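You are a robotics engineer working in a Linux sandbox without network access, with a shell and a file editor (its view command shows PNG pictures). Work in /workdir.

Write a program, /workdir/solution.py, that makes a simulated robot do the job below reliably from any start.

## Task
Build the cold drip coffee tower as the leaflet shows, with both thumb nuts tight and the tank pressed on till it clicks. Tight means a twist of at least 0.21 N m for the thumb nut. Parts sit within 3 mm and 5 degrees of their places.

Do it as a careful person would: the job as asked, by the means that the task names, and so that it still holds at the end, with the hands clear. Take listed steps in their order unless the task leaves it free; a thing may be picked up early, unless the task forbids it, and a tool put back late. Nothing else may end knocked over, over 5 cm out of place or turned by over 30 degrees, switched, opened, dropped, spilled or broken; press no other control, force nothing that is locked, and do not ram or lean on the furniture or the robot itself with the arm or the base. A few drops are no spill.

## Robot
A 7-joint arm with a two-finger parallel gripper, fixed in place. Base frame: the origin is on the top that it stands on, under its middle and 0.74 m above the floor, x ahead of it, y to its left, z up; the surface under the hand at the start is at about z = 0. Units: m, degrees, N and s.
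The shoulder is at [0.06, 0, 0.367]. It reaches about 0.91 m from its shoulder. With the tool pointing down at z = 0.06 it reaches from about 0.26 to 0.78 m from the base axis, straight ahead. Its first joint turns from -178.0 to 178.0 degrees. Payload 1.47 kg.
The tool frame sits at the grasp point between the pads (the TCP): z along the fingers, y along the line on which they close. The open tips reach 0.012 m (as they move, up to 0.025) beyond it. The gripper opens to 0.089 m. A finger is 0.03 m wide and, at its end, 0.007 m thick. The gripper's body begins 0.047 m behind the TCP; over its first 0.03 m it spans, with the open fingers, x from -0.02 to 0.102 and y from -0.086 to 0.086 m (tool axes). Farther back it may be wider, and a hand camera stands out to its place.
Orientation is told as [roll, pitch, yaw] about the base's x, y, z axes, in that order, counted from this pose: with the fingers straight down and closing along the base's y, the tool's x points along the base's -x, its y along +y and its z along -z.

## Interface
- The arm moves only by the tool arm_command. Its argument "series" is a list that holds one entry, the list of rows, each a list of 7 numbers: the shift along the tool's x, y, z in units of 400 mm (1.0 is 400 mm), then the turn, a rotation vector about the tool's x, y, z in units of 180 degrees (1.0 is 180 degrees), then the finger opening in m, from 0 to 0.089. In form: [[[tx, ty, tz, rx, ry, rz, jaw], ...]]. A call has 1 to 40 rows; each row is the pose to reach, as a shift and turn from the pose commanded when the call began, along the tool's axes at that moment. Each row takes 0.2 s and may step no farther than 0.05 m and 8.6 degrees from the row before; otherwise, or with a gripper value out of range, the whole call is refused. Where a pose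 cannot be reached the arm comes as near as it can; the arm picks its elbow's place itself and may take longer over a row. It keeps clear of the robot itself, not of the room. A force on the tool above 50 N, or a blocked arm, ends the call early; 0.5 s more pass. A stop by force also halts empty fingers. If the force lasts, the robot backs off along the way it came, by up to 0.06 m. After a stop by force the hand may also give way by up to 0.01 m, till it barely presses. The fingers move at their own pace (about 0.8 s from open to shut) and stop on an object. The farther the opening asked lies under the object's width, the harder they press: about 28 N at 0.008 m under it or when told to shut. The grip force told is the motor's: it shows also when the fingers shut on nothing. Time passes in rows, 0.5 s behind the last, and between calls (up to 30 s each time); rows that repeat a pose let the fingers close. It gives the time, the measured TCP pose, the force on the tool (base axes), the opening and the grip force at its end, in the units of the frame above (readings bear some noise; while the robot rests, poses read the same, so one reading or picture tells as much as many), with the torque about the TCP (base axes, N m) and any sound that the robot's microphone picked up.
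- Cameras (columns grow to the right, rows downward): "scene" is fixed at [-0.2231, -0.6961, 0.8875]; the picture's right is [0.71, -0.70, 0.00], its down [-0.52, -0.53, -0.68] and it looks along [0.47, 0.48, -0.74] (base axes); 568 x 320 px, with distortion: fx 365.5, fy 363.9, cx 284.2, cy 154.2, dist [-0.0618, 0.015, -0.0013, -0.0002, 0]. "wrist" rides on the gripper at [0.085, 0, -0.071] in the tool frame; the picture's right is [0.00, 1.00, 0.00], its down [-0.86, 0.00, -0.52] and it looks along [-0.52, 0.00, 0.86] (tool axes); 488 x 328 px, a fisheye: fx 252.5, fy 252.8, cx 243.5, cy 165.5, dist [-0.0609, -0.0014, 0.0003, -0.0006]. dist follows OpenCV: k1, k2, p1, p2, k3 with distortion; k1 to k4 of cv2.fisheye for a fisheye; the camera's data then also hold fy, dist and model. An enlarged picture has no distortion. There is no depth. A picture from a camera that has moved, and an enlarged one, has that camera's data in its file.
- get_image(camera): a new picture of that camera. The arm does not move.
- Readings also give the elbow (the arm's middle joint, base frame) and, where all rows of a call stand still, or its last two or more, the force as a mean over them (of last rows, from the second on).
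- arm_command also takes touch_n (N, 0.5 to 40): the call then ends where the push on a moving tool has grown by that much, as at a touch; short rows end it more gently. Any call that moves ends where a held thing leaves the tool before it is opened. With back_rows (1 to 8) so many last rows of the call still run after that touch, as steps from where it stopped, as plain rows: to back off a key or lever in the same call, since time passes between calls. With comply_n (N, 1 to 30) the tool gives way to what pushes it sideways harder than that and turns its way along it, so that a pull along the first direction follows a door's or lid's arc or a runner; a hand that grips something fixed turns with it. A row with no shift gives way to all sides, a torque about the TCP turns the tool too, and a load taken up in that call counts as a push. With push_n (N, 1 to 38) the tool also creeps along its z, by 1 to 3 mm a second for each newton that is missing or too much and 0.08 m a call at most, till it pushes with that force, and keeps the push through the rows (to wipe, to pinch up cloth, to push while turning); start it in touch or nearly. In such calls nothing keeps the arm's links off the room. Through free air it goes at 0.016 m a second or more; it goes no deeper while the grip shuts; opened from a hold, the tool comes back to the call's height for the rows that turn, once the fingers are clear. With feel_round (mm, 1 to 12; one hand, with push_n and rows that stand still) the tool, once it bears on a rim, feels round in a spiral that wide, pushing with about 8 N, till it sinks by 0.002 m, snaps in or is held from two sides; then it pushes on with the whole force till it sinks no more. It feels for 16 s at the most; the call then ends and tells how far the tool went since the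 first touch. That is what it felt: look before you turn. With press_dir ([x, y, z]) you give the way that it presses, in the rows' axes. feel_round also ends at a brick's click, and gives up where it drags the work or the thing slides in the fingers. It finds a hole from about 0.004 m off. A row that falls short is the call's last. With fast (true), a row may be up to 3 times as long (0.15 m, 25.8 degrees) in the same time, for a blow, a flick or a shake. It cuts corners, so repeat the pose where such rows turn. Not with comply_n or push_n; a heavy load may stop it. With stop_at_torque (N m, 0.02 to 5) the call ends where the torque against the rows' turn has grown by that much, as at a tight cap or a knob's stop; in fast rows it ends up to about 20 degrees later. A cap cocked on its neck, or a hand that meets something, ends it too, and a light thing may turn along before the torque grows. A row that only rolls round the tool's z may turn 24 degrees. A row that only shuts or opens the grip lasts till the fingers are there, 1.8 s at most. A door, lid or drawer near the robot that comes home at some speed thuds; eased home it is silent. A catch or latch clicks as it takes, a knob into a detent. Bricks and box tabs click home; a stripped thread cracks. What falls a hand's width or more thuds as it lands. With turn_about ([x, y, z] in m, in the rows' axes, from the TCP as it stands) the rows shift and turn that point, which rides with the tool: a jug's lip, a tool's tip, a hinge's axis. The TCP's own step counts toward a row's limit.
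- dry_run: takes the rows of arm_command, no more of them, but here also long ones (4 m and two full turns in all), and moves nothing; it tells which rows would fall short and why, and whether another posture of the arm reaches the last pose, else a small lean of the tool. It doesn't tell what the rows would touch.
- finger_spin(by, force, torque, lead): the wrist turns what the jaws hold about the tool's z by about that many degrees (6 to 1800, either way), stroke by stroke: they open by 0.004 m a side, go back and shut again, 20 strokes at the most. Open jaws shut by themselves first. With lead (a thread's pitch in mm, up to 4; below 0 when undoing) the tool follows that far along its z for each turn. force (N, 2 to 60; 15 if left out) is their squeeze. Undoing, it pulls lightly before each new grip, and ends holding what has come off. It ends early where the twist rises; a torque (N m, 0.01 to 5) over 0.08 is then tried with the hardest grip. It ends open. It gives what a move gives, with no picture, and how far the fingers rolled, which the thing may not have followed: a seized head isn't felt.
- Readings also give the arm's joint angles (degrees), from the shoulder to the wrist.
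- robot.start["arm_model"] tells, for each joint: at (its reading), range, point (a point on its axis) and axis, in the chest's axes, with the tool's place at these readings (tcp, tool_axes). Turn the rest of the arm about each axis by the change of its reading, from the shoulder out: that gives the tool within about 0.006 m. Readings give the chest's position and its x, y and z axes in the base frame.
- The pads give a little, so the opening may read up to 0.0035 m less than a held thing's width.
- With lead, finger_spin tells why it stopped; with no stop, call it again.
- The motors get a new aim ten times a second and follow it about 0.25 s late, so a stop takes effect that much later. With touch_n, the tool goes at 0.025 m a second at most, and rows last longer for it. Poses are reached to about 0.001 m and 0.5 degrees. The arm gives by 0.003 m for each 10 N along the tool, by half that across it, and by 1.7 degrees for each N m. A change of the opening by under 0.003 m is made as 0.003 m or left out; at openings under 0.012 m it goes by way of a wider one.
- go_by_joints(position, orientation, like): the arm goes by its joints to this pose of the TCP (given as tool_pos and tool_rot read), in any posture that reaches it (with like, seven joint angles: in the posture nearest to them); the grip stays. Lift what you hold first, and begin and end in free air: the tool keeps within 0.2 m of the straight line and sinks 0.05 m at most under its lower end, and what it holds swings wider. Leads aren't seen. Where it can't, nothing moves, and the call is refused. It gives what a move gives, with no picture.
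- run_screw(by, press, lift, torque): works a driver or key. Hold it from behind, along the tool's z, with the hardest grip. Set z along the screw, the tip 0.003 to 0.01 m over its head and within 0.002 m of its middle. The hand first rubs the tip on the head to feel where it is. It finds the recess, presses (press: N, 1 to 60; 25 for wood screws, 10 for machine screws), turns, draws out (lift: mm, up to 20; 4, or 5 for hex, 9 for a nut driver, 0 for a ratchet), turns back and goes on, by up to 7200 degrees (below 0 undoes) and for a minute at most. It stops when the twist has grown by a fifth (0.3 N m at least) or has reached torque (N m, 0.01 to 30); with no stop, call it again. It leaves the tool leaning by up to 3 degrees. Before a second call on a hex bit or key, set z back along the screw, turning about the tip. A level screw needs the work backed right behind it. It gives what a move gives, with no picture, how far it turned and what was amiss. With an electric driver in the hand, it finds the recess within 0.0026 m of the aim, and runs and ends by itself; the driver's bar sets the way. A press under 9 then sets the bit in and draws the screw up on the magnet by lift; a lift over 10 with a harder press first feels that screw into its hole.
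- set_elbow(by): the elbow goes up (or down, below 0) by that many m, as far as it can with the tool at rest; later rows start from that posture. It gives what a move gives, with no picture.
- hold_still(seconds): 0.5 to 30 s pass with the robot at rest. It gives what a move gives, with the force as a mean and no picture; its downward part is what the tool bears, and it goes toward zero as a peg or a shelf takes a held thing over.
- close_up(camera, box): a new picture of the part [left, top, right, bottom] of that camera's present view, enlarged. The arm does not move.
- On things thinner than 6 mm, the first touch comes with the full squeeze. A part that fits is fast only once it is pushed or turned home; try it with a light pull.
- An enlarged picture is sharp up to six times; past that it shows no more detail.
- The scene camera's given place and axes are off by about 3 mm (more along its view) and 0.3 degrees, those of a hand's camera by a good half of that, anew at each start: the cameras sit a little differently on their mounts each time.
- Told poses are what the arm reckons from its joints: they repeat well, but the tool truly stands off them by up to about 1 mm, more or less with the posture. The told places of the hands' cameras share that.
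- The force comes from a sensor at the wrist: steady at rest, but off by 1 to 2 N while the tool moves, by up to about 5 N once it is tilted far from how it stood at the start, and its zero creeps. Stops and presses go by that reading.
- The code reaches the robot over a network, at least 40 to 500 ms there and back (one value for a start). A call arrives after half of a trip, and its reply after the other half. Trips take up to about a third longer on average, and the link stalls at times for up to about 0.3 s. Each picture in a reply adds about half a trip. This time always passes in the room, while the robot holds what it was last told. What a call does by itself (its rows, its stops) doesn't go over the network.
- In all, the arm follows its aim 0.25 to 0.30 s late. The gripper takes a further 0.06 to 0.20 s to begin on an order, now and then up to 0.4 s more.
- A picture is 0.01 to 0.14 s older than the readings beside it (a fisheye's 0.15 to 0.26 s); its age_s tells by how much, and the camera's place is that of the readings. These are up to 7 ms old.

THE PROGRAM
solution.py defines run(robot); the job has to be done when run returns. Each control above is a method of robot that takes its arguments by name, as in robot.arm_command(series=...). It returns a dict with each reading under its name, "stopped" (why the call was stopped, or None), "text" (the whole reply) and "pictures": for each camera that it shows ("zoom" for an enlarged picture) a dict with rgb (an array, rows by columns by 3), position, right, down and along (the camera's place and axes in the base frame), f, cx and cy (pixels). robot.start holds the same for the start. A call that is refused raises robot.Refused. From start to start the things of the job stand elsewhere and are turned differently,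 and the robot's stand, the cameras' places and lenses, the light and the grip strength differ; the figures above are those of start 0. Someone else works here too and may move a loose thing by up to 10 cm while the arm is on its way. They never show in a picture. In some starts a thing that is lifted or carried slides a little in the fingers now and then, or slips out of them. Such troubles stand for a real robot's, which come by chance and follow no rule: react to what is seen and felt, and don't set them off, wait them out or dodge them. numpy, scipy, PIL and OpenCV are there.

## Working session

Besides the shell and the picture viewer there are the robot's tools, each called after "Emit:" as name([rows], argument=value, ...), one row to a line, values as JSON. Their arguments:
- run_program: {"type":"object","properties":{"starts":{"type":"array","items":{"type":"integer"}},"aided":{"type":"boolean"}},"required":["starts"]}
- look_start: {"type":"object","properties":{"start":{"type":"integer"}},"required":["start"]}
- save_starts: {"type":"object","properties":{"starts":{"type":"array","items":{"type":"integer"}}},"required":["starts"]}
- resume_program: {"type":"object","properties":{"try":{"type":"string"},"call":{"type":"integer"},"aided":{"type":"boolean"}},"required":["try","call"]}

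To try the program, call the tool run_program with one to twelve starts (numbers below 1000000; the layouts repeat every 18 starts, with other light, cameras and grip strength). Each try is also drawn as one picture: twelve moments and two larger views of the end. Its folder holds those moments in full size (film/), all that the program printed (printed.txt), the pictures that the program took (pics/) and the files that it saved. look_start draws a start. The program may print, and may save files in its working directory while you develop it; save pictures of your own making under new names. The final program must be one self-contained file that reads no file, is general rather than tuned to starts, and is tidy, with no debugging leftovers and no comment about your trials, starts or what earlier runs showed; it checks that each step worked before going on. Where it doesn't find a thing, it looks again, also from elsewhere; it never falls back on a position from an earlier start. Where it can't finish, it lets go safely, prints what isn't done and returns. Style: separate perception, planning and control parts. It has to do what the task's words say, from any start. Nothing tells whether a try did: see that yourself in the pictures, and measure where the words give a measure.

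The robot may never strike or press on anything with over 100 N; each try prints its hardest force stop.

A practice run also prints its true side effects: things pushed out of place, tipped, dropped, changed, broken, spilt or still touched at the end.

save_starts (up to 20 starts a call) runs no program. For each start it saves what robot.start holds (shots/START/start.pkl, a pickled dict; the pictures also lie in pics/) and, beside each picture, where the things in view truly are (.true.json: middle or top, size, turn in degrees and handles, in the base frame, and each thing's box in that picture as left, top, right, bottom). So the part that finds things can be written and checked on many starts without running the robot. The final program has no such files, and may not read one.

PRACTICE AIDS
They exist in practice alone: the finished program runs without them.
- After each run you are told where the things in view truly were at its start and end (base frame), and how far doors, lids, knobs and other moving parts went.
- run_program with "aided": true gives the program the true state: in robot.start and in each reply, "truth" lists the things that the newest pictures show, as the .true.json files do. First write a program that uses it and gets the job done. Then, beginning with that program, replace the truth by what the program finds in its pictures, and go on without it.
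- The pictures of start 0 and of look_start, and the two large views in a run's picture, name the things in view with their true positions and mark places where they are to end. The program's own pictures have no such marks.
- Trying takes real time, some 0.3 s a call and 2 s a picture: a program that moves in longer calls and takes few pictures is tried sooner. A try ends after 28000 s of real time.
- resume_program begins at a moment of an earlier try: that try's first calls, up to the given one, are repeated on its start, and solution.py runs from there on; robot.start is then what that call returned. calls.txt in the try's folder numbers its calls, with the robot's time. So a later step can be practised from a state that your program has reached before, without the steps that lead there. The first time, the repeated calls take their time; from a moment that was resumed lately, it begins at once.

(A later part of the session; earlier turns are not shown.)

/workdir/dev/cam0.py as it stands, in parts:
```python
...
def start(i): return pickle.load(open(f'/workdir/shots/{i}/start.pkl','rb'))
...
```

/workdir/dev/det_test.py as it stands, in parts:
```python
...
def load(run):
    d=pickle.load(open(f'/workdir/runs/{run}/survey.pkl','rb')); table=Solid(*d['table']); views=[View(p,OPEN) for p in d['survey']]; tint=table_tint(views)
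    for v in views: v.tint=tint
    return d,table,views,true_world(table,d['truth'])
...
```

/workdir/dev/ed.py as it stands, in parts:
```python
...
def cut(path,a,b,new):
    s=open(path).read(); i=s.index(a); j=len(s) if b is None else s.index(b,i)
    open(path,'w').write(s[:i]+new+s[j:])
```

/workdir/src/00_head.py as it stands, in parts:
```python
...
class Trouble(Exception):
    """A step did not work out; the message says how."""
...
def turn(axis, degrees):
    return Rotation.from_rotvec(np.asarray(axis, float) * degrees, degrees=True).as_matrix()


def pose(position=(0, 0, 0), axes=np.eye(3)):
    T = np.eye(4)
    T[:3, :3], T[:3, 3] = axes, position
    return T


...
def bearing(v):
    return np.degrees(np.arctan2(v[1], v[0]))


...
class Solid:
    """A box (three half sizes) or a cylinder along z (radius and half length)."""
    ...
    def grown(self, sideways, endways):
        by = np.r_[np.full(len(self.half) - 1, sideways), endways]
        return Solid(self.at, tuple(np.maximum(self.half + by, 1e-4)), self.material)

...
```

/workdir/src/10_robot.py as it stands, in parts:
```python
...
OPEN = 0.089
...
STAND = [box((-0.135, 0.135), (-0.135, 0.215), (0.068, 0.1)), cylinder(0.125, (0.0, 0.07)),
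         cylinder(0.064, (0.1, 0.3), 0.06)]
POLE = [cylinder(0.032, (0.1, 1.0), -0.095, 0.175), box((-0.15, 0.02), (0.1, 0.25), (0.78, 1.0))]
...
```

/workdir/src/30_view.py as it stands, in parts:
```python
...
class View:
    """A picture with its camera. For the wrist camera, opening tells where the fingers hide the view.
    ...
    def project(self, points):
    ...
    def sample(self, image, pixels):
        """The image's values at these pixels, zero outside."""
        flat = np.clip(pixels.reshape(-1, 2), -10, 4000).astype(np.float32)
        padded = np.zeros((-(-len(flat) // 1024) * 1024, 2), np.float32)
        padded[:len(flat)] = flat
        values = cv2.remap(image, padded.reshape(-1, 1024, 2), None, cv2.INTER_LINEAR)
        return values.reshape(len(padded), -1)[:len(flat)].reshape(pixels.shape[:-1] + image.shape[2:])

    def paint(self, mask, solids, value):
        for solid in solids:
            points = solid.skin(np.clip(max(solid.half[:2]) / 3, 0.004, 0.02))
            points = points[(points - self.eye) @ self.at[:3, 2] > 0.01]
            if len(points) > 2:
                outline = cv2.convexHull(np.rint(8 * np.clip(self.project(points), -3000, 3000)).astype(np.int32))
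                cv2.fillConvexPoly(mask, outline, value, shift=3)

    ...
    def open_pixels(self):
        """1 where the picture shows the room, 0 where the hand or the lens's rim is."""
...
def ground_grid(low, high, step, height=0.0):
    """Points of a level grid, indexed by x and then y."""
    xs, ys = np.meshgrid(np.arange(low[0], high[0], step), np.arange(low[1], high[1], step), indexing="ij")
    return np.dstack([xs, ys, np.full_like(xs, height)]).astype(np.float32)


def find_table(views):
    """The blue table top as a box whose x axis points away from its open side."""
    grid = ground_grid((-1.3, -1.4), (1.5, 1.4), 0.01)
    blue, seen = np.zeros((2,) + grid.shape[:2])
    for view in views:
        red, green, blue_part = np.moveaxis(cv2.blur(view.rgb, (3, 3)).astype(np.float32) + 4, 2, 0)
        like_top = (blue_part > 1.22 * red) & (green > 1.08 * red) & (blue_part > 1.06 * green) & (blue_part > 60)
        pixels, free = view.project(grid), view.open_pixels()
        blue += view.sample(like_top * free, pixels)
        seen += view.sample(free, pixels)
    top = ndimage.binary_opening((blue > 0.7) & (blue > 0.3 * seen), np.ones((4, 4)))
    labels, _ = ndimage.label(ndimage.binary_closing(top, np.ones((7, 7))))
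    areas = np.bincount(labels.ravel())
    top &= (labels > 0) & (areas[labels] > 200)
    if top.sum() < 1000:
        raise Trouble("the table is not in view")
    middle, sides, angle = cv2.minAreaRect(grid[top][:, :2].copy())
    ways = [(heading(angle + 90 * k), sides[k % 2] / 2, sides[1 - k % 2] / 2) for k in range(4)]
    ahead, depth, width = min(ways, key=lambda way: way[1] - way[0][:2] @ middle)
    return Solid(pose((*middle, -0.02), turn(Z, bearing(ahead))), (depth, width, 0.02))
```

```bash
cd /workdir; cat src/90_build.py; cat dev/hook.py dev/build.sh dev/env.py dev/lg.sh dev/why.py dev/plan_test.py dev/ed.py
```

```text
# ======================================================================================
# Control: the job
# ======================================================================================

class Builder:
    """Carries out the leaflet's steps, and checks each of them."""
    TIGHT, PITCH = 0.3, 1.25

    def __init__(self, robot):
        pictures = robot.start["pictures"]
        self.world = World(find_table([View(pictures["scene"]), View(pictures["wrist"], robot.start["opening"])]))
        self.planner = Planner(Kinematics(robot.start), self.world)
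        self.arm = Arm(robot, self.planner)
        self.camera = Camera(robot, self.arm)
        self.scout = Scout(self.arm, self.camera, self.planner)
        self.hand = Hand(self.arm, self.camera, self.planner)

    def _side_looks(self, spots):
        """Enlarged pictures of each spot (a point and a margin) from both sides of the present pose, past the held part."""
        hover, views = self.arm.aim, [[] for _ in spots]
        aside = unit(hover[:3, 1] * (1, 1, 0)) * 0.04
        for look in [T for T in (shifted(hover, aside), shifted(hover, -aside))
                     if self.planner.can_shift(self.arm.joints, T, self.hand.points)] or [hover]:
            self.arm.go(look)
            for taken, (point, margin) in zip(views, spots):
                taken.append(self.camera.zoom(point, margin, self.hand.part.solids))
        return views

    def _follow(self, thing, seen):
        """Moves the tower over the table as far as one of its parts is seen to have moved."""
        at = seen.at @ inverse(thing.at) @ self.world.base.at
        self.world.move_tower(shifted(at, Z * (self.world.base.at - at)[2, 3]))

    def _sight_seat(self, step):
        """The step's seat, as the camera shows it from here."""
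        base, mate = self.world.base, self.world.mate(step)
        mouth = apply(step.seat(mate), Z * step.depth)
        spots = [(apply(base.at, (x, 0, ROD_TOP - 0.008)), 0.024) for x in (-ROD_X, ROD_X)] if mate is base else [(mouth, 0.04)]
        views = sum(self._side_looks(spots), [])
        model, floor = (Thing(RODS, base.at), 0.172) if mate is base else (mate, mouth[2] - 0.03)
        screens = [box((-2, 2), (-2, 2), (-1, floor))] + [s for thing in self.world.built if thing is not mate for s in thing.solids]
        seen, _ = local_fit(model, views, SHIFTED, screens)
        if seen is None:
            raise TowerShifted(f"the {mate.kind.name} is not where it was")
        self._follow(model, seen)
        seat = step.seat(Thing(mate.kind, seen.at))
        if step.x:
            rod = Thing(ROD, seen.at @ pose(X * step.x))
            seat = shifted(seat, (local_fit(rod, views, SEATED, screens)[0] or rod).middle - rod.middle)
        return seat

    def _insert(self, step, tool):
        """Lowers the part till it rests on its seat, where the tool is at the pose tool, and tells whether it got there."""
        rest, mouth = tool[2, 3] + step.proud, tool[2, 3] + step.depth

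        def arrived():
            return self.arm.at[2, 3] < rest + 0.0025 or not self.hand.holds()

        first = mouth - 0.005 if mouth > rest + 0.012 else rest - 0.004
        if self.hand.lower(first, slowly=mouth + 0.006 - first) and not arrived():
            self.arm.push_down(8, feel_round=3)
        if not arrived() and self.arm.at[2, 3] < mouth - 0.003:
            self.hand.lower(rest - 0.004, slowly=0.012, touch=10)
        return arrived()

    def _tighten(self, seat):
        """Turns the nut stroke by stroke till it is tight."""
        centre = apply(seat, Z * self.hand.hold.tool[2, 3])
        yaw = bearing(centre - SHOULDER) + 180
        self.arm.set_jaw(self.hand.hold.width + 0.01)
        for _ in range(26):
            level = max(self.arm.at[2, 3], centre[2])
            self.arm.line(pose((*centre[:2], level), tool_axes(yaw + 70)))
            if self.arm.spin(140, self.TIGHT, self.PITCH):
                return
        raise Trouble("the thumb nut does not get tight")

    def _press(self, clicks):
        """Presses the tank on, ever harder, till more than that many clicks have been heard."""
        for force in (12, 24, 38, 38):
            if self.arm.clicks == clicks:
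                self.arm.push_down(force, rows=10)
        if self.arm.clicks == clicks:
            raise Trouble("the tank does not click")

    def _verify(self, step, seat):
        """Looks whether the part sits on its seat, and if so enters it as built."""
        part = Thing(step.kind, seat)
        seen, _ = local_fit(part, [self.camera.zoom(part.skin(0.01), 0.012)], SEATED, self.world.standing())
        if seen is None or gap(seen.at, seat)[0] > 0.003:
            return False
        self.world.built.append(Thing(step.kind, shifted(seat, (seen.middle - part.middle) * (1, 1, 0))))
        return True

    def _build_in(self, step):
        """Brings the part in the hand to its seat."""
        seat = step.seat(self.world.mate(step))
        way = self.planner.place(self.hand.part, seat, self.hand.hold, TOWER_TOP)
        if way is None:
            raise Trouble(f"the {step.kind.name} is not held so that it can be built in")
        self.arm.travel(way.joints, self.hand.points)
        clicks = self.arm.clicks
        for _ in range(3):
            sighted = self._sight_seat(step)
            self.hand.check()
            tool = sighted @ inverse(seat) @ way.at @ self.hand.hold.tool
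            hover = shifted(tool, Z * (way.poses[0][2, 3] - way.poses[-1][2, 3]))
            self.arm.go(hover)
            self.hand.free_level = hover[2, 3]
            if self._insert(step, tool):
                break
            self.hand.withdraw()
        else:
            raise Trouble(f"the {step.kind.name} does not go onto its seat")
        if step.kind is NUT:
            self._tighten(sighted)
        if step.kind is TANK:
            self._press(clicks)
        self.hand.let_go(way.jaw)
        self.arm.rise(self.arm.aim[2, 3] + 0.025)
        seated = self._verify(step, sighted)
        self.hand.withdraw()
        if not seated:
            raise Astray(f"the {step.kind.name} is not on its seat", sighted[:3, 3])

    def _recheck(self, step):
        """Looks at the tower and at the step's seat from other sides."""
        self.scout.find_tower()
        seat = step.seat(self.world.mate(step))
        top = apply(seat, Z * step.kind.height)
        screens = [s for s in self.world.standing() if s.distance(top) > 0.005]
        return any(self.scout.visit(self.planner.vantage(top + Z * 0.002, 0.48, spin, screens)) and self._verify(step, seat)
                   for spin in (0, 90))

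    def _attempt(self, step):
        """Makes the next move toward the step's end."""
        if not any(thing.kind is step.kind for thing in self.world.loose):
            self.scout.search(step.kind, self.world.base.middle)
        things = [thing for thing in self.world.loose if thing.kind is step.kind]
        if not things:
            raise Trouble(f"the {step.kind.name} is not to be found")
        move = self.planner.move(things, step.seat(self.world.mate(step)))
        self.hand.take(move)
        if move.spot is None:
            self._build_in(step)
        else:
            self.hand.set_down(move.spot)

    def _recover(self, step, trouble):
        """Gets the hand free and the world right again."""
        around = getattr(trouble, "around", None)
        self.arm.rest()
        if self.hand.hold is not None and not self.hand.holds():
            around = self.hand.let_go(self.hand.hold.width + 0.01).middle
        self.hand.empty()
        if isinstance(trouble, TowerShifted):
            self.scout.find_tower()
        if around is not None:
            over_seat = np.linalg.norm((around - step.seat(self.world.mate(step))[:3, 3])[:2]) < 0.015
            if not (over_seat and self._recheck(step)):
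                self.scout.search(step.kind, around)

    def do(self, step):
        done, troubles = len(self.world.built) + 1, []
        for _ in range(10):
            try:
                if troubles:
                    self._recover(step, troubles.pop())
                if len(self.world.built) < done:
                    self._attempt(step)
            except Trouble as trouble:
                print(f"Trying again: {trouble}.")
                troubles.append(trouble)
            if len(self.world.built) == done:
                return
        raise Trouble(f"the {step.kind.name} could not be built in")


def run(robot):
    builder = None
    try:
        builder = Builder(robot)
        builder.scout.explore()
        for step in STEPS:
            builder.do(step)
        print("The tower is built.")
    except (Trouble, robot.Refused) as trouble:
        left = STEPS[len(builder.world.built) if builder else 0:]
        print(f"Stopped: {trouble}. Not built in: {', '.join(step.kind.name for step in left)}.")
    if builder:
        with suppress(Trouble, robot.Refused):
            builder.hand.empty()


# ---------------- dev hook (never part of the final program) ----------------
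import time as _tm, pickle as _pk, traceback as _tb, os as _os, copy as _cp
np.set_printoptions(precision=4,suppress=True,linewidth=200)
_KINDS={k.name:k for k in PARTS+[BASE,ROD,RODS,PEG_BOARD,RACK,SOMETHING,LEAFLET,LEAFLET_FOOT]}
_R=None; _B=None; _N=[0]
def _t(th): return None if th is None else (th.kind.name,th.at.copy())
def _s(th): return 'None' if th is None else '%s %s t%.1f y%.1f'%(th.kind.name,np.round(th.middle*1000,1).tolist(),th.tilt,bearing(th.at[:3,0] if th.tilt<45 or th.tilt>135 else th.at[:3,2]))
def _v(v):
    d={k:x for k,x in v.__dict__.items() if k not in('levels','materials','hand','rgb','load')}; d['free']=None
    d['load']=[(s.at,s.half,s.material) for s in v.load]; d['jpg']=cv2.imencode('.png',v.rgb)[1]; return d
def _sol(ss): return [(s.at,tuple(s.half),s.material) for s in ss]
def _dump(tag,obj):
    _N[0]+=1; _pk.dump(obj,open('d%03d_%s.pkl'%(_N[0],tag),'wb')); return 'd%03d'%_N[0]
def _world(w): return dict(table=_sol([w.table]),unknown=w.unknown,fixtures=_sol(w.fixtures),boards=[_t(t) for t in w.boards],base=_t(w.base),loose=[_t(t) for t in w.loose],built=[_t(t) for t in w.built])
def _unworld(d,w=None):
    T=lambda t:None if t is None else Thing(_KINDS[t[0]],t[1])
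    w=w or World(None); w.table=Solid(*d['table'][0]); w.unknown=d['unknown']; w.fixtures=[Solid(*s) for s in d['fixtures']]
    w.boards=[T(t) for t in d['boards']]; w.base=T(d['base']); w.loose=[T(t) for t in d['loose']]; w.built=[T(t) for t in d['built']]; return w
def _wrap(cls,name,before=None,after=None):
    fn=getattr(cls,name)
    def g(self,*a,**k):
        if before: before(self,*a,**k)
        t0=_tm.process_time()
        try: r=fn(self,*a,**k)
        except Trouble as e: _R.note('!!',name,type(e).__name__,e); raise
        if after: after(self,r,_tm.process_time()-t0,*a,**k)
        return r
    setattr(cls,name,g)
def _truth(th):
    c=[t for t in _R.__dict__.get('truth',[]) if np.linalg.norm(np.array(t['centre'])-th.middle)<0.02]
    return ' TRUE %s'%[(t['name'],t['centre'],t['tilt']) for t in c] if c else ''
def _install():
    global local_fit
    lf=local_fit
    def local_fit(thing,views,slack,screens=(),frame=None):
        vs=[v for v in views if v is not None]; r,w=lf(thing,views,slack,screens,frame)
        f=r or thing; ev=evidence(f,vs,screens)
        import sys; who=sys._getframe(1).f_code.co_name
        tag=_dump(who.strip('_'),dict(thing=_t(thing),fit=_t(f),views=[_v(v) for v in vs],slack=slack,frame=frame,screens=_sol(screens),tool=_B.arm.at))
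        _R.note(tag,who,'w%.2f'%w if r else 'REJECT','ev%.2f len%.2f'%ev,'d',np.round((f.middle-thing.middle)*1000,1).tolist(),'%.1fdeg'%gap(f.at,thing.at)[1],_s(f),_truth(f))
        return r,w
    def state(b,step):
        _pk.dump(dict(world=_world(b.world),error=b.camera.error,tint=b.camera.tint,start=_START,jaw=b.arm.jaw,call=_R.n),open('state%02d.pkl'%len(b.world.built),'wb'))
        _R.note('=== STEP',len(b.world.built),step.kind.name,'call',_R.n)
    _wrap(Builder,'do',state)
    _wrap(Finder,'guess',None,lambda f,r,t,kinds,toppled=False:_R.note('guess %.1fs'%t,len(kinds),toppled,'; '.join(_s(x) for x in r),
        _dump('guess',dict(views=[_v(v) for v in f.views],world=_world(_B.world),found=[_t(x) for x in r],kinds=[k.name for k in kinds])) if len(r)<len(kinds) or kinds[0] is not BASE and kinds[0] in PARTS else ''))
    fi=Finder.__init__
    def init(f,world,views,around,radius,ruled_out=()): fi(f,world,views,around,radius,ruled_out); f.args=(_world(world),around,radius)
    Finder.__init__=init
    _wrap(Finder,'identify',None,lambda f,r,t,kinds:_R.note(_dump('identify',dict(views=[_v(v) for v in f.views],args=f.args,found=[_t(x) for x in r])),'identify %.1fs'%t,np.round(f.args[1]*1000).tolist(),'; '.join(_s(x)+' ev%.2f'%evidence(x,f.views)[0] for x in r)))
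    _wrap(Planner,'move',None,lambda p,m,t,*a:_R.note('move %.1fs'%t,_s(m.thing),'hold',(*m.thing.kind.fitting,*m.thing.kind.fetching).index(m.hold),'room %.1f'%(m.pick.room*1000),'spot',None if m.spot is None else m.spot[:2,3]))
    _wrap(Scout,'_calibrate',None,lambda s,r,t:_R.note('calib',s.camera.error[:3,3]*1000,Rotation.from_matrix(s.camera.error[:3,:3]).as_rotvec(degrees=True),_s(s.world.base)))
    _wrap(Hand,'check',None,lambda h,r,t:_R.note('in hand',np.round(inverse(h.hold.tool)[:3,3]*1000,1).tolist(),np.round(inverse(h.hold.tool)[:3,2],3).tolist()))
    _wrap(Builder,'_insert',None,lambda b,r,t,step,tool:_R.note('insert',r,np.round((b.arm.at[:3,3]-tool[:3,3])*1000,1).tolist()))
    _wrap(Builder,'_recover',lambda b,step,tr:_R.note('RECOVER',type(tr).__name__,tr))
    _wrap(Arm,'travel')
_run=run
def run(robot):
    global _R,_B,_START
    _R=_Log(robot); _install(); _START=robot.start
    init=Builder.__init__
    def binit(b,r):
        global _B,_START
        _B=b
        if not RESUME: return init(b,r)
        d=_pk.load(open(RESUME,'rb')); now=r.start; _START=r.start=d['start']; init(b,r); b.arm._read(now if 'tool_pos' in now else robot.hold_still(seconds=0.5))
        _unworld(d['world'],b.world); b.camera.error,b.camera.tint,b.arm.jaw=d['error'],d['tint'],d['jaw']; b.scout.explore=lambda:None
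        do=b.do; b.do=lambda step:do(step) if len(b.world.built)<=STEPS.index(step)<=LAST else None
    Builder.__init__=binit
    if not RESUME:
        do=Builder.do; Builder.do=lambda b,step:do(b,step) if STEPS.index(step)<=LAST else None
    try: _run(_R)
    except Exception: _R.note(_tb.format_exc()); print(_tb.format_exc()[-600:])
    _R.note('END'); _pk.dump(dict(world=_world(_B.world),start=_START,error=_B.camera.error,tint=_B.camera.tint),open('end.pkl','wb'))
#!/bin/bash
# build.sh final | build.sh [LAST [RESUME_STATE]]
cd /workdir
if [ "$1" = final ]; then cat src/*.py > solution.py
else (cat src/*.py dev/logrobot.py dev/hook.py; echo "LAST=${1:-99}; RESUME='${2}'") > solution.py; fi
python3 -c "import ast;ast.parse(open('solution.py').read())"; python3 -m pyflakes solution.py 2>/dev/null | head
import sys,glob,pickle,os; sys.path.insert(0,'/workdir/dev')
from mont import mont
from cam0 import start,loadpic
for _f in sorted(glob.glob('/workdir/src/*.py')): exec(compile(open(_f).read(),_f,'exec'))
np.set_printoptions(precision=4,suppress=True,linewidth=170)
def plane(v,o,eu,ev,ur,vr,S,grid=None,lab=2):
    U,V=np.meshgrid(np.arange(ur[0],ur[1],1/S),np.arange(vr[0],vr[1],1/S))
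    im=v.sample(v.rgb[...,::-1].copy(),v.project(np.array(o)+U[...,None]*np.array(eu)+V[...,None]*np.array(ev)))
    im=(255*(im/255.)**0.75).astype('u1')
    if grid:
        for t in np.arange(np.ceil(ur[0]/grid)*grid,ur[1]-1/S,grid):
            x=int(round((t-ur[0])*S)); im[::5,x]=(0,0,255) if abs(t)>1e-6 else (0,255,0)
            if round(t/grid)%lab==0: cv2.putText(im,'%d'%round(t*1000),(x-8,im.shape[0]-4),0,0.35,(0,255,255),1)
        for t in np.arange(np.ceil(vr[0]/grid)*grid,vr[1]-1/S,grid):
            y=int(round((t-vr[0])*S)); im[y,::5]=(0,0,255) if abs(t)>1e-6 else (0,255,0)
            if round(t/grid)%lab==0: cv2.putText(im,'%d'%round(-t*1000),(0,y+3),0,0.35,(0,255,255),1)
    return im
exec(open('/workdir/dev/truthworld.py').read())
def overlay(v,things,scale=1,screens=()):
    im=(255*(v.rgb[...,::-1]/255.)**0.65).astype('u1').copy()
    if scale!=1: im=cv2.resize(im,None,fx=scale,fy=scale,interpolation=cv2.INTER_CUBIC)
    for th,col in things:
        e=visible_edges(th,v,screens)
        for u in (v.project(e.points)+0.5)*scale-0.5: cv2.circle(im,tuple(np.int32(np.round(u*16))),12,col,-1,cv2.LINE_AA,4)
    return im
KINDS={k.name:k for k in NAMES.values()}
exec(open('/workdir/dev/hook.py').read().split('def _wrap')[0])
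def unview(d):
    v=View.__new__(View); v.free=None; v.__dict__.update(d); v.rgb=cv2.imdecode(d['jpg'],1); v.load=[Solid(*s) for s in d['load']]; return v
def TH(t): return Thing(_KINDS[t[0]],t[1])
def dump(run,tag): return pickle.load(open(glob.glob(f'/workdir/runs/{run}*/{tag}*.pkl')[0],'rb'))
def topview(w,c=(0.25,0),half=0.55,S=400,extra=(),title=''):
    im=np.full((S,S,3),255,'u1'); k=S/2/half
    px=lambda p:np.int32(np.c_[S/2-(p[:,1]-c[1])*k,S/2-(p[:,0]-c[0])*k])
    for ss,col in [([w.table],(250,225,200)),(STAND[:1]+STAND[2:]+POLE[:1],(90,90,90)),(w.fixtures,(200,200,200)),(w.board_solids(),(130,190,230)),(w.base.solids[:1],(60,90,140)),(w.base.solids[1:],(0,0,0))]+[(t.solids,(0,160,0) if t.kind.clear else (0,0,200)) for t in w.loose]:
        for s in ss: cv2.fillConvexPoly(im,cv2.convexHull(px(s.skin(0.01 if max(s.half)<0.1 else 0.1))),col)
    for t in w.loose: cv2.putText(im,t.kind.name.split()[-1][:3] if 'sleeve' not in t.kind.name else t.kind.name[:2],tuple(px(t.middle[None])[0]+(4,-4)),0,0.35,(0,0,0),1)
    for P,col in extra:
        for u in px(P): cv2.circle(im,tuple(u),0,col,-1)
    cv2.putText(im,title,(3,14),0,0.5,(0,0,255),1); return im
#!/bin/bash
# lg.sh run from to : compact view of log lines between two markers
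awk -v a="$2" -v b="$3" 'index($0,a){p=1} p{print} p&&index($0,b)&&!index($0,a){exit}' /workdir/runs/$1*/log.txt | grep -v "close_up\|get_image\|hold_still" | sed -E "s/arm_command //; s/'series': //; s/\[[0-9]+\] //; s/(\[[^]]*\] [0-9.]+ -?[0-9.]+) \[[^]]*\]/\1/; s/the force on the tool changed by as much as was asked; the commanded pose now lies on the row's line.*/TOUCH/; s/'position'.*'like': [^}]*//; s/ TRUE.*', \[/ T[/; s/\.0([],])/\1/g; s/, /,/g" | cut -c1-${4:-260}
exec(open('/workdir/dev/plan_test.py').read().split("if __name__")[0])
import collections
WHY=collections.Counter()
def _prof(frame,event,arg):
    if event=='return' and frame.f_code.co_name in('way','follow','passable','posture'):
        bad=arg is None or arg is False or isinstance(arg,np.bool_) and not arg
        WHY[(frame.f_code.co_name,frame.f_lineno,'bad' if bad else 'ok')]+=1
def why(fn):
    WHY.clear(); sys.setprofile(_prof)
    try: r=fn()
    except Trouble as e: r=e
    sys.setprofile(None); L=open('/workdir/src/50_plan.py').read().split('\n')
    for k,n in sorted(WHY.items()): print('  ',k,n,L[k[1]-2].strip()[:90] if k[2]=='bad' else '')
    return r
def upto(i,n):
    s,w=world_of(i)
    for step in STEPS[:n]:
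        c=[t for t in w.loose if t.kind is step.kind]
        if c: w.loose.remove(c[0])
        w.built.append(Thing(step.kind,step.seat(w.mate(step))))
    return w,Planner(Kinematics(s),w)
exec(open('/workdir/dev/env.py').read())
import json,time,re
def world_of(i):
    s=start(i); P=s['pictures']; table=find_table([View(P['scene']),View(P['wrist'],OPEN)]); seen={}
    for cam in ['scene','wrist']:
        for th in json.load(open(f'shots/{i}/pics/000_{cam}.true.json'))['things']: seen[(th['name'],tuple(th['centre']))]=th
    for f in sorted(glob.glob('runs/*/survey.pkl')):
        if int(f.split('start')[1].split('/')[0])%18==i:
            for th in pickle.load(open(f,'rb'))['truth']:
                if th['name'] in ('leaflet','parts board') or not any(k[0]==th['name'] and np.linalg.norm(np.subtract(k[1],th['centre']))<0.01 for k in seen): seen[(th['name'],tuple(th['centre']))]=th
    w=true_world(table,seen.values()); w.unknown=0.09; return s,w
def play(name,s,w):
    pl=Planner(Kinematics(s),w); q=np.array(s['joint angles']); out=[]; t0=time.time()
    for step in STEPS[len(w.built):]:
        kind=step.kind; seat=step.seat(w.mate(step))
        try:
            for n in range(4):
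                c=[t for t in w.loose if t.kind is kind]
                if not c: break
                m=pl.move(c,seat); th=m.thing; k=(*th.kind.fitting,*th.kind.fetching).index(m.hold)
                r1=pl.route(q,m.pick.joints,hand_points(m.pick.jaw)[::3]); w.loose.remove(th)
                place=pl.place(th,seat,m.hold.shut,TOWER_TOP) if m.spot is None else pl.place(th,m.spot,m.hold.shut,SPOT_TOP)
                r2=pl.route(m.pick.joints,place.joints,load_points(th.kind,m.hold.shut)); q=place.joints
                out.append('%s%s h%d %.0f/%.0f'%(th.kind.name[:7],'' if m.spot is None else '*',k,m.pick.room*1000,place.room*1000))
                if m.spot is None: break
                w.loose.append(Thing(th.kind,m.spot))
        except Trouble as e: out.append('!!! %s: %s'%(kind.name,e))
        w.built.append(Thing(kind,seat))
    print(name,'%.0fs'%(time.time()-t0),' | '.join(x for x in out if os.environ.get('ALL') or '*' in x or '!!!' in x or not ' h0' in x or re.search(r' h\d+ [0-5]/|/[0-4]$',x)),flush=True)
def one(a):
    if a.isdigit(): play(a,*world_of(int(a)))
    else: d=pickle.load(open(a,'rb')); play(a,d['start'],_unworld(d['world']))
if __name__=='__main__':
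    from multiprocessing import Pool
    with Pool(2) as p: p.map(one,sys.argv[1:],1)
def edit(path,*pairs):
    s=open(path).read()
    for a,b in pairs:
        assert s.count(a)==1,(path,a,s.count(a))
        s=s.replace(a,b)
    open(path,'w').write(s)
def cut(path,a,b,new):
    s=open(path).read(); i=s.index(a); j=len(s) if b is None else s.index(b,i)
    open(path,'w').write(s[:i]+new+s[j:])
```

```bash
cd /workdir; ls runs/017_start75 | grep -v "^d[0-9]" ; ls runs/017_start75/film; ls shots; cat dev/logrobot.py; cat dev/truthworld.py; cat dev/show.py
```

```text
calls.txt
end.pkl
film
film.png
log.txt
pics
printed.txt
solution.py
state00.pkl
state01.pkl
state02.pkl
state03.pkl
state04.pkl
state05.pkl
state06.pkl
state07.pkl
state08.pkl
state09.pkl
state10.pkl
state11.pkl
state12.pkl
state13.pkl
state14.pkl
state15.pkl
00_0s.png
01_45s.png
02_93s.png
03_151s.png
04_251s.png
05_393s.png
06_538s.png
07_736s.png
08_912s.png
09_1133s.png
10_1334s.png
11_1583s.png
0
1
10
11
12
13
14
15
16
17
2
3
4
5
6
7
8
9

import pickle as _pk, time as _tm
class _Log:
    """dev only: logs every call to log.txt"""
    def __init__(s,r): s._r=r; s.start=r.start; s.Refused=r.Refused; s.f=open('log.txt','w'); s.n=0; s.calls=[]; s.t0=_tm.time()
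    def note(s,*a): print('#',*a,file=s.f,flush=True)
    def __getattr__(s,name):
        fn=getattr(s._r,name)
        def call(**kw):
            k2={k:(('%d rows->'%len(v[0]))+str(np.round(np.array(v[0][-1])*[400,400,400,180,180,180,1000],1).tolist()) if k=='series' else (np.round(v,3).tolist() if not isinstance(v,str) else v)) for k,v in kw.items()}
            s.n+=1
            try: r=fn(**kw)
            except s.Refused as e:
                print(s.n,name,k2,'REFUSED',e,file=s.f,flush=True); raise
            std=('time_s','tool_pos','tool_rot','contact_force','moment','opening','grip_force','joint angles')
            skip=std+('elbow','joints allow','chest ','truth')
            extra=' | '.join(l for l in r['text'].split('\n') if not l.startswith(skip))
            print(s.n,'[%.0f]'%(_tm.time()-s.t0),name,k2,*[r[k] for k in std if k in r],extra if name not in('close_up','get_image') else '',file=s.f,flush=True)
            s.truth=r.get('truth') or s.__dict__.get('truth',[])
            return r
        return call

NAMES={'drip tower base':BASE,'drip valve':VALVE,'grounds cup':CUP,'long sleeve':LONG_SLEEVE,'rod collar':COLLAR,'short sleeve':SHORT_SLEEVE,'small carafe':CARAFE,'small hole shelf':SMALL_SHELF,'stem filter':FILTER,'tank lid':LID,'thumb nut':NUT,'water tank':TANK,'wide hole shelf':WIDE_SHELF}
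def true_thing(t):
    k=NAMES[t['name']]; R=turn(Z,t['yaw'])@turn(Y,t['tilt'])
    c=np.array(t['centre'],float)
    if t['tilt']==0:
        c[2]=t['foot_top_z'][0]; return Thing(k,pose(c,R))
    return Thing(k,pose(c-R[:,2]*k.height/2,R))
def true_world(table,truth):
    w=World(table)
    for t in truth:
        if t['name']=='leaflet':
            T=pose(np.array(t['centre'])*(1,1,0),turn(Z,t['yaw']))
            if T[:3,1]@table.at[:3,0]<0: T=T@pose(axes=turn(Z,180))
            w.fixtures+=[Solid(T@pose((0,-0.0965+0.074,0.129),turn(X,-30)),(0.21,0.003,0.15)),box((-0.21,0.21),(0,0.097),(0,0.18)).moved(T)]
        elif t['name'] in NAMES:
            th=true_thing(t)
            if th.kind is BASE: w.base=th
            else: w.loose.append(th)
        elif t['name']=='parts board': w.boards.append(Thing(PEG_BOARD,pose(np.array(t['centre'])*(1,1,0),turn(Z,t['yaw']))))
    if len(w.fixtures)==0: w.fixtures.append(box((0.17,1),(-0.33,0.12),(0.02,0.29)).moved(table.at))
    sh=[t for t in w.loose if t.kind in (WIDE_SHELF,SMALL_SHELF)]
    if len(sh)==2: w.boards.append(Thing(RACK,shifted(between(sh[0].at,sh[1].at,0.5),-Z*0.02)))
    return w
def seats():
    b=PLATE_TOP
    return [(LONG_SLEEVE,-ROD_X,b),(LONG_SLEEVE,ROD_X,b),(CARAFE,0,b),(WIDE_SHELF,0,b+.105),(CUP,0,b+.089),(FILTER,0,b+.092),(SHORT_SLEEVE,-ROD_X,b+.115),(SHORT_SLEEVE,ROD_X,b+.115),
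      (SMALL_SHELF,0,b+.19),(COLLAR,-ROD_X,b+.2),(COLLAR,ROD_X,b+.2),(NUT,-ROD_X,b+.208),(NUT,ROD_X,b+.208),(VALVE,0,b+.18),(TANK,0,b+.211),(LID,0,b+.286)]
# show.py run tag [tag..] : overlays (green fit, red prior) of dumped fits
exec(open('/workdir/dev/env.py').read())
ims=[]; run=sys.argv[1]
for tag in sys.argv[2:]:
    if tag.startswith('0'): run=tag; continue
    d=dump(run,tag); scr=[Solid(*s) for s in d.get('screens',[])]
    things=[(TH(d['fit']),(0,255,0))] if 'fit' in d else [(TH(t),(0,255,0)) for t in d['found']]
    for v in d['views'][:int(os.environ.get('NV',4))]:
        im=overlay(unview(v),things,1,scr); k=380/max(im.shape[:2]); im=cv2.resize(im,None,fx=k,fy=k,interpolation=cv2.INTER_AREA)
        im=np.pad(im,((0,380-im.shape[0]),(0,380-im.shape[1]),(0,0))); cv2.putText(im,tag,(2,12),0,0.45,(0,0,255),1); ims.append(im)
mont(ims,'dev/v.png',min(4,len(ims)),1.0)
```

View /workdir/start0/pics/000_scene.png

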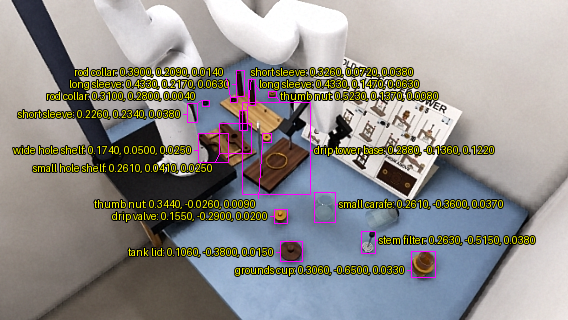

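Emit:
save_starts(starts=[900000,900001,900002,900003,900004,900005,900006,900007,900008,900009,900010,900011,900012,900013,900014,900015,900016,900017,900019,900037])

```text
shots/900000: start.pkl, pics/000_scene.true.json, pics/000_wrist.true.json
shots/900001: start.pkl, pics/000_scene.true.json, pics/000_wrist.true.json
shots/900002: start.pkl, pics/000_scene.true.json, pics/000_wrist.true.json
shots/900003: start.pkl, pics/000_scene.true.json, pics/000_wrist.true.json
shots/900004: start.pkl, pics/000_scene.true.json, pics/000_wrist.true.json
shots/900005: start.pkl, pics/000_scene.true.json, pics/000_wrist.true.json
shots/900006: start.pkl, pics/000_scene.true.json, pics/000_wrist.true.json
shots/900007: start.pkl, pics/000_scene.true.json, pics/000_wrist.true.json
shots/900008: start.pkl, pics/000_scene.true.json, pics/000_wrist.true.json
shots/900009: start.pkl, pics/000_scene.true.json, pics/000_wrist.true.json
shots/900010: start.pkl, pics/000_scene.true.json, pics/000_wrist.true.json
shots/900011: start.pkl, pics/000_scene.true.json, pics/000_wrist.true.json
shots/900012: start.pkl, pics/000_scene.true.json, pics/000_wrist.true.json
shots/900013: start.pkl, pics/000_scene.true.json, pics/000_wrist.true.json
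shots/900014: start.pkl, pics/000_scene.true.json, pics/000_wrist.true.json
shots/900015: start.pkl, pics/000_scene.true.json, pics/000_wrist.true.json
shots/900016: start.pkl, pics/000_scene.true.json, pics/000_wrist.true.json
shots/900017: start.pkl, pics/000_scene.true.json, pics/000_wrist.true.json
shots/900019: start.pkl, pics/000_scene.true.json, pics/000_wrist.true.json
shots/900037: start.pkl, pics/000_scene.true.json, pics/000_wrist.true.json
```

```bash
cd /workdir; cat dev/cam0.py | head -30; cat dev/mont.py; ls runs/013_start56 runs/010_start18
```

```text
import numpy as np, cv2, pickle
def project(c,X):
    X=np.asarray(X,float)-c['position']; x=X@c['right']; y=X@c['down']; z=X@c['along']
    d=c.get('dist'); m=c.get('model')
    if m=='fisheye':
        r=np.hypot(x,y)+1e-12; t=np.arctan2(r,z); t2=t*t; s=t*(1+t2*(d[0]+t2*(d[1]+t2*(d[2]+t2*d[3]))))/r; a=x*s; b=y*s
    else:
        z=np.maximum(z,1e-6); a=x/z; b=y/z
        if d is not None:
            r2=np.minimum(a*a+b*b,4); k=1+r2*(d[0]+r2*(d[1]+r2*d[4])); a,b=a*k+2*d[2]*a*b+d[3]*(r2+2*a*a), b*k+d[2]*(r2+2*b*b)+2*d[3]*a*b
    return np.stack([c['cx']+c['f']*a,c['cy']+c.get('fy',c['f'])*b],-1)
def plane_view(c,o,eu,ev,ur,vr,S,grid=None):
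    U,V=np.meshgrid(np.arange(ur[0],ur[1],1/S),np.arange(vr[0],vr[1],1/S))
    uv=project(c,np.array(o)+U[...,None]*np.array(eu)+V[...,None]*np.array(ev)).astype('f4')
    im=cv2.remap(c['rgb'][...,::-1].copy(),uv[...,0],uv[...,1],cv2.INTER_CUBIC)
    if grid:
        for t in np.arange(np.ceil(ur[0]/grid)*grid,ur[1]-1/S,grid):
            x=int(round((t-ur[0])*S)); im[::4,x]=(0,0,255) if abs(t)>1e-6 else (0,255,0); cv2.putText(im,'%d'%round(t*1000),(x-12,im.shape[0]-4),0,0.35,(0,255,255),1)
        for t in np.arange(np.ceil(vr[0]/grid)*grid,vr[1]-1/S,grid):
            y=int(round((t-vr[0])*S)); im[y,::4]=(0,0,255) if abs(t)>1e-6 else (0,255,0); cv2.putText(im,'%d'%round(t*1000),(0,y),0,0.35,(0,255,255),1)
    return im
def start(i): return pickle.load(open(f'/workdir/shots/{i}/start.pkl','rb'))
def loadpic(path):
    import json
    c=json.load(open(path+'.json'))
    for k in ('position','right','down','along'): c[k]=np.array(c[k])
    c['rgb']=cv2.imread(path+'.png')[...,::-1].copy(); return c
import cv2,numpy as np,sys,glob
def mont(files,out,cols=4,size=None):
    ims=[cv2.imread(f) if isinstance(f,str) else f for f in files]
    h=max(i.shape[0] for i in ims); w=max(i.shape[1] for i in ims)
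    ims=[cv2.copyMakeBorder(i,0,h-i.shape[0],0,w-i.shape[1],cv2.BORDER_CONSTANT) for i in ims]
    for f,i in zip(files,ims):
        if isinstance(f,str): cv2.putText(i,f.split('/')[-1][:-4],(3,14),0,0.45,(0,255,255),1)
    while len(ims)%cols: ims.append(np.zeros_like(ims[0]))
    M=np.vstack([np.hstack(ims[k:k+cols]) for k in range(0,len(ims),cols)])
    if size: M=cv2.resize(M,None,fx=size,fy=size,interpolation=cv2.INTER_AREA)
    cv2.imwrite(out,M)
if __name__=='__main__':
    mont(sys.argv[3:],'dev/v.png',int(sys.argv[1]),float(sys.argv[2]))
runs/010_start18:
E.pkl
calls.txt
film
film.png
log.txt
pics
printed.txt
solution.py
survey.pkl

runs/013_start56:
calls.txt
film
film.png
log.txt
pics
printed.txt
solution.py
survey.pkl
```

```bash
cd /workdir; cat > dev/table_test.py <<'E'
exec(open('/workdir/dev/env.py').read())
import time
def starts():
    out={}
    for f in glob.glob('shots/*/start.pkl'): out[int(f.split('/')[1])]=pickle.load(open(f,'rb'))
    for f in glob.glob('runs/*/end.pkl'): out[int(f.split('start')[1].split('/')[0])]=pickle.load(open(f,'rb'))['start']
    return dict(sorted(out.items(),key=lambda kv:(kv[0]%18,kv[0])))
if __name__=='__main__':
    for n,s in starts().items():
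        P=s['pictures']; t0=time.time(); t=find_table([View(P['scene']),View(P['wrist'],OPEN)])
        print(n%18,n,np.round(t.at[:2,3],3),'%.1f'%bearing(t.at[:3,0]),np.round(t.half[:2],3),'%.1fs'%(time.time()-t0))
E
export OMP_NUM_THREADS=1 OPENBLAS_NUM_THREADS=1; python3 dev/table_test.py
```

```text
0 0 [ 0.3   -0.185] -0.0 [0.39  0.595] 0.0s
0 72 [ 0.3  -0.19] -0.0 [0.39 0.59] 0.0s
0 900000 [ 0.295 -0.185] -0.0 [0.395 0.595] 0.0s
1 1 [ 0.295 -0.29 ] -0.0 [0.385 0.59 ] 0.0s
1 73 [0.258 0.158] 6.0 [0.446 1.072] 0.0s
1 900001 [ 0.3   -0.285] 0.0 [0.4   0.605] 0.0s
1 900019 [ 0.29  -0.285] -0.0 [0.4   0.595] 0.0s
1 900037 [ 0.3  -0.29] -0.0 [0.39 0.6 ] 0.0s
2 2 [ 0.287 -0.133] -45.0 [0.403 0.605] 0.0s
2 74 [ 0.294 -0.136] -45.7 [0.399 0.599] 0.0s
2 900002 [ 0.288 -0.133] -45.0 [0.389 0.59 ] 0.0s
3 3 [ 0.295 -0.085] -0.0 [0.395 0.595] 0.0s
3 75 [ 0.3   -0.095] -0.0 [0.39  0.595] 0.0s
3 900003 [ 0.295 -0.075] -0.0 [0.405 0.605] 0.0s
4 4 [ 0.3   -0.295] -0.0 [0.39  0.595] 0.0s
4 900004 [ 0.3  -0.29] -0.0 [0.39 0.6 ] 0.0s
5 5 [ 0.305 -0.14 ] 0.0 [0.395 0.6  ] 0.0s
5 23 [ 0.3  -0.14] -0.0 [0.39 0.59] 0.0s
5 900005 [ 0.298 -0.128] -0.5 [0.398 0.602] 0.0s
6 6 [ 0.33  -0.285] -0.0 [0.36  0.595] 0.0s
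6 900006 [ 0.295 -0.29 ] 0.0 [0.395 0.6  ] 0.0s
7 7 [ 0.346 -0.05 ] -45.4 [0.376 0.6  ] 0.0s
7 79 [ 0.36  -0.065] -45.0 [0.392 0.598] 0.0s
7 900007 [ 0.377 -0.086] -44.6 [0.377 0.616] 0.0s
8 8 [0.3   0.015] -0.0 [0.39  0.595] 0.0s
8 900008 [0.295 0.015] 0.0 [0.395 0.595] 0.0s
9 9 [ 0.295 -0.13 ] -45.0 [0.392 0.598] 0.0s
9 900009 [ 0.29 -0.13] -45.0 [0.396 0.601] 0.0s
10 10 [0.303 0.199] 0.5 [0.393 0.601] 0.0s
10 28 [0.3   0.205] -0.0 [0.39  0.595] 0.0s
10 900010 [0.295 0.21 ] -0.0 [0.395 0.6  ] 0.0s
11 11 [ 0.213 -0.208] -45.0 [0.396 0.598] 0.0s
11 83 [ 0.215 -0.195] -45.0 [0.403 0.601] 0.0s
11 900011 [ 0.227 -0.202] -45.4 [0.401 0.607] 0.0s
12 12 [ 0.29  -0.175] -0.0 [0.4   0.615] 0.0s
12 30 [ 0.295 -0.185] -0.0 [0.395 0.605] 0.0s
12 900012 [ 0.3  -0.19] -0.0 [0.39 0.59] 0.0s
13 13 [ 0.3  -0.09] -0.0 [0.39 0.59] 0.0s
13 85 [ 0.299 -0.079] -0.5 [0.396 0.602] 0.0s
13 900013 [ 0.303 -0.085] -0.7 [0.392 0.609] 0.0s
14 14 [ 0.213 -0.207] -44.3 [0.393 0.6  ] 0.0s
14 900014 [ 0.22  -0.205] -45.0 [0.392 0.598] 0.0s
15 15 [ 0.295 -0.085] 0.0 [0.395 0.595] 0.0s
15 87 [ 0.305 -0.08 ] -0.0 [0.395 0.6  ] 0.0s
15 900015 [ 0.305 -0.085] -0.0 [0.395 0.605] 0.0s
16 16 [0.295 0.205] 0.0 [0.395 0.605] 0.0s
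16 88 [0.3   0.215] -0.0 [0.39  0.595] 0.0s
16 900016 [0.3   0.205] -0.0 [0.39  0.595] 0.0s
17 17 [ 0.19  -0.235] -45.0 [0.392 0.598] 0.0s
17 89 [ 0.18  -0.235] -45.0 [0.4   0.605] 0.0s
17 900017 [ 0.18  -0.245] -45.0 [0.4   0.605] 0.0s
```

```bash
cd /workdir; cat > /tmp/e.py <<'E'
import sys; sys.path.insert(0,'/workdir/dev')
from ed import *
cut('src/30_view.py','def find_table(views):',None,'''def find_table(views):
    """The blue table top as a box whose x axis points away from its open side."""
    cell, half = 0.01, (0.395, 0.6, 0.02)
    grid = ground_grid((-1.4, -1.4), (1.405, 1.405), cell)
    blue, seen = np.zeros((2,) + grid.shape[:2], np.float32)
    for view in views:
        red, green, blue_part = np.moveaxis(cv2.blur(view.rgb, (3, 3)).astype(np.float32) + 4, 2, 0)
        like_top = (blue_part > 1.22 * red) & (green > 1.08 * red) & (blue_part > 1.06 * green) & (blue_part > 60)
        pixels, free = view.project(grid), view.open_pixels()
        view.paint(free, STAND + [s.grown(0.01, 0) for s in POLE[:1]], 0)
        free = free * 1.0
        ahead = (grid - view.eye) @ view.at[:3, 2] > 0
        blue += view.sample(like_top * free, pixels) * ahead
        seen += view.sample(free, pixels) * ahead
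    votes = np.where((blue > 0.7) & (blue > 0.3 * seen), 1, -0.3 * np.minimum(seen, 1)).astype(np.float32)

    def placed(yaw):
        """The most votes that a table turned by yaw collects, and its pose there."""
        axes = turn(Z, yaw)
        cells = np.moveaxis((grid @ axes.T - grid[0, 0])[..., :2] / cell, 2, 0)
        sums = ndimage.uniform_filter(ndimage.map_coordinates(votes, cells, order=1),
                                      [2 * int(side / cell) + 1 for side in half[:2]], mode="constant")
        middle = axes @ grid[np.unravel_index(sums.argmax(), sums.shape)]
        return sums.max(), pose(middle - Z * half[2], turn(Z, yaw + 180 * (axes[:, 0] @ middle < 0)))

    rough = max(range(0, 180, 5), key=lambda yaw: placed(yaw)[0])
    share, at = max(map(placed, rough + np.arange(-4, 4.1, 0.5)), key=lambda found: found[0])
    if share < 0.1:
        raise Trouble("the table is not in view")
    return Solid(at, half)

''')
E
python3 /tmp/e.py; sed -i '/free = free \* 1.0/d' src/30_view.py; export OMP_NUM_THREADS=1 OPENBLAS_NUM_THREADS=1; python3 dev/table_test.py | awk '{printf "%s | ", $0} NR%3==0{print ""}'
```

```text
0 0 [ 0.3  -0.18] 0.0 [0.395 0.6  ] 0.2s | 0 72 [ 0.3  -0.19] 0.0 [0.395 0.6  ] 0.2s | 0 900000 [ 0.3  -0.19] 0.0 [0.395 0.6  ] 0.2s | 
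1 1 [ 0.29 -0.28] 0.0 [0.395 0.6  ] 0.2s | 1 73 [ 0.3  -0.28] 0.0 [0.395 0.6  ] 0.3s | 1 900001 [ 0.3  -0.28] 0.0 [0.395 0.6  ] 0.3s | 
1 900019 [ 0.29 -0.29] 0.0 [0.395 0.6  ] 0.3s | 1 900037 [ 0.3  -0.29] 0.0 [0.395 0.6  ] 0.3s | 2 2 [ 0.283 -0.127] -45.0 [0.395 0.6  ] 0.3s | 
2 74 [ 0.295 -0.132] -46.0 [0.395 0.6  ] 0.2s | 2 900002 [ 0.277 -0.146] -44.5 [0.395 0.6  ] 0.2s | 3 3 [ 0.3  -0.08] 0.0 [0.395 0.6  ] 0.2s | 
3 75 [ 0.3 -0.1] 0.0 [0.395 0.6  ] 0.2s | 3 900003 [ 0.3  -0.08] 0.0 [0.395 0.6  ] 0.3s | 4 4 [ 0.3 -0.3] 0.0 [0.395 0.6  ] 0.3s | 
4 900004 [ 0.3  -0.29] 0.0 [0.395 0.6  ] 0.3s | 5 5 [ 0.3  -0.14] 0.0 [0.395 0.6  ] 0.3s | 5 23 [ 0.3  -0.13] 0.0 [0.395 0.6  ] 0.3s | 
5 900005 [ 0.3  -0.13] 0.0 [0.395 0.6  ] 0.3s | 6 6 [ 0.3  -0.29] 0.0 [0.395 0.6  ] 0.3s | 6 900006 [ 0.3  -0.29] 0.0 [0.395 0.6  ] 0.3s | 
7 7 [ 0.339 -0.045] -45.5 [0.395 0.6  ] 0.3s | 7 79 [ 0.361 -0.064] -45.0 [0.395 0.6  ] 0.3s | 7 900007 [ 0.368 -0.071] -45.0 [0.395 0.6  ] 0.2s | 
8 8 [0.3  0.02] 0.0 [0.395 0.6  ] 0.2s | 8 900008 [0.3  0.02] 0.0 [0.395 0.6  ] 0.3s | 9 9 [ 0.29  -0.134] -45.0 [0.395 0.6  ] 0.3s | 
9 900009 [ 0.288 -0.125] -46.0 [0.395 0.6  ] 0.3s | 10 10 [0.3  0.21] 0.0 [0.395 0.6  ] 0.3s | 10 28 [0.3 0.2] 0.0 [0.395 0.6  ] 0.3s | 
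10 900010 [0.3  0.21] 0.0 [0.395 0.6  ] 0.3s | 11 11 [ 0.217 -0.207] -45.5 [0.395 0.6  ] 0.2s | 11 83 [ 0.212 -0.198] -45.0 [0.395 0.6  ] 0.2s | 
11 900011 [ 0.223 -0.202] -46.0 [0.395 0.6  ] 0.3s | 12 12 [ 0.29 -0.18] 0.0 [0.395 0.6  ] 0.2s | 12 30 [ 0.29 -0.18] 0.0 [0.395 0.6  ] 0.2s | 
12 900012 [ 0.3  -0.19] 0.0 [0.395 0.6  ] 0.2s | 13 13 [ 0.3  -0.09] 0.0 [0.395 0.6  ] 0.2s | 13 85 [ 0.3  -0.08] 0.0 [0.395 0.6  ] 0.2s | 
13 900013 [ 0.3  -0.09] 0.0 [0.395 0.6  ] 0.2s | 14 14 [ 0.209 -0.201] -44.0 [0.395 0.6  ] 0.2s | 14 900014 [ 0.219 -0.205] -45.0 [0.395 0.6  ] 0.2s | 
15 15 [ 0.3  -0.08] 0.0 [0.395 0.6  ] 0.3s | 15 87 [ 0.3  -0.08] 0.0 [0.395 0.6  ] 0.3s | 15 900015 [ 0.3  -0.09] 0.0 [0.395 0.6  ] 0.3s | 
16 16 [0.3  0.21] 0.0 [0.395 0.6  ] 0.2s | 16 88 [0.3  0.21] 0.0 [0.395 0.6  ] 0.3s | 16 900016 [0.3  0.21] 0.0 [0.395 0.6  ] 0.2s | 
17 17 [ 0.184 -0.24 ] -45.0 [0.395 0.6  ] 0.3s | 17 89 [ 0.179 -0.232] -44.5 [0.395 0.6  ] 0.3s | 17 900017 [ 0.182 -0.242] -45.5 [0.395 0.6  ] 0.3s | 
```

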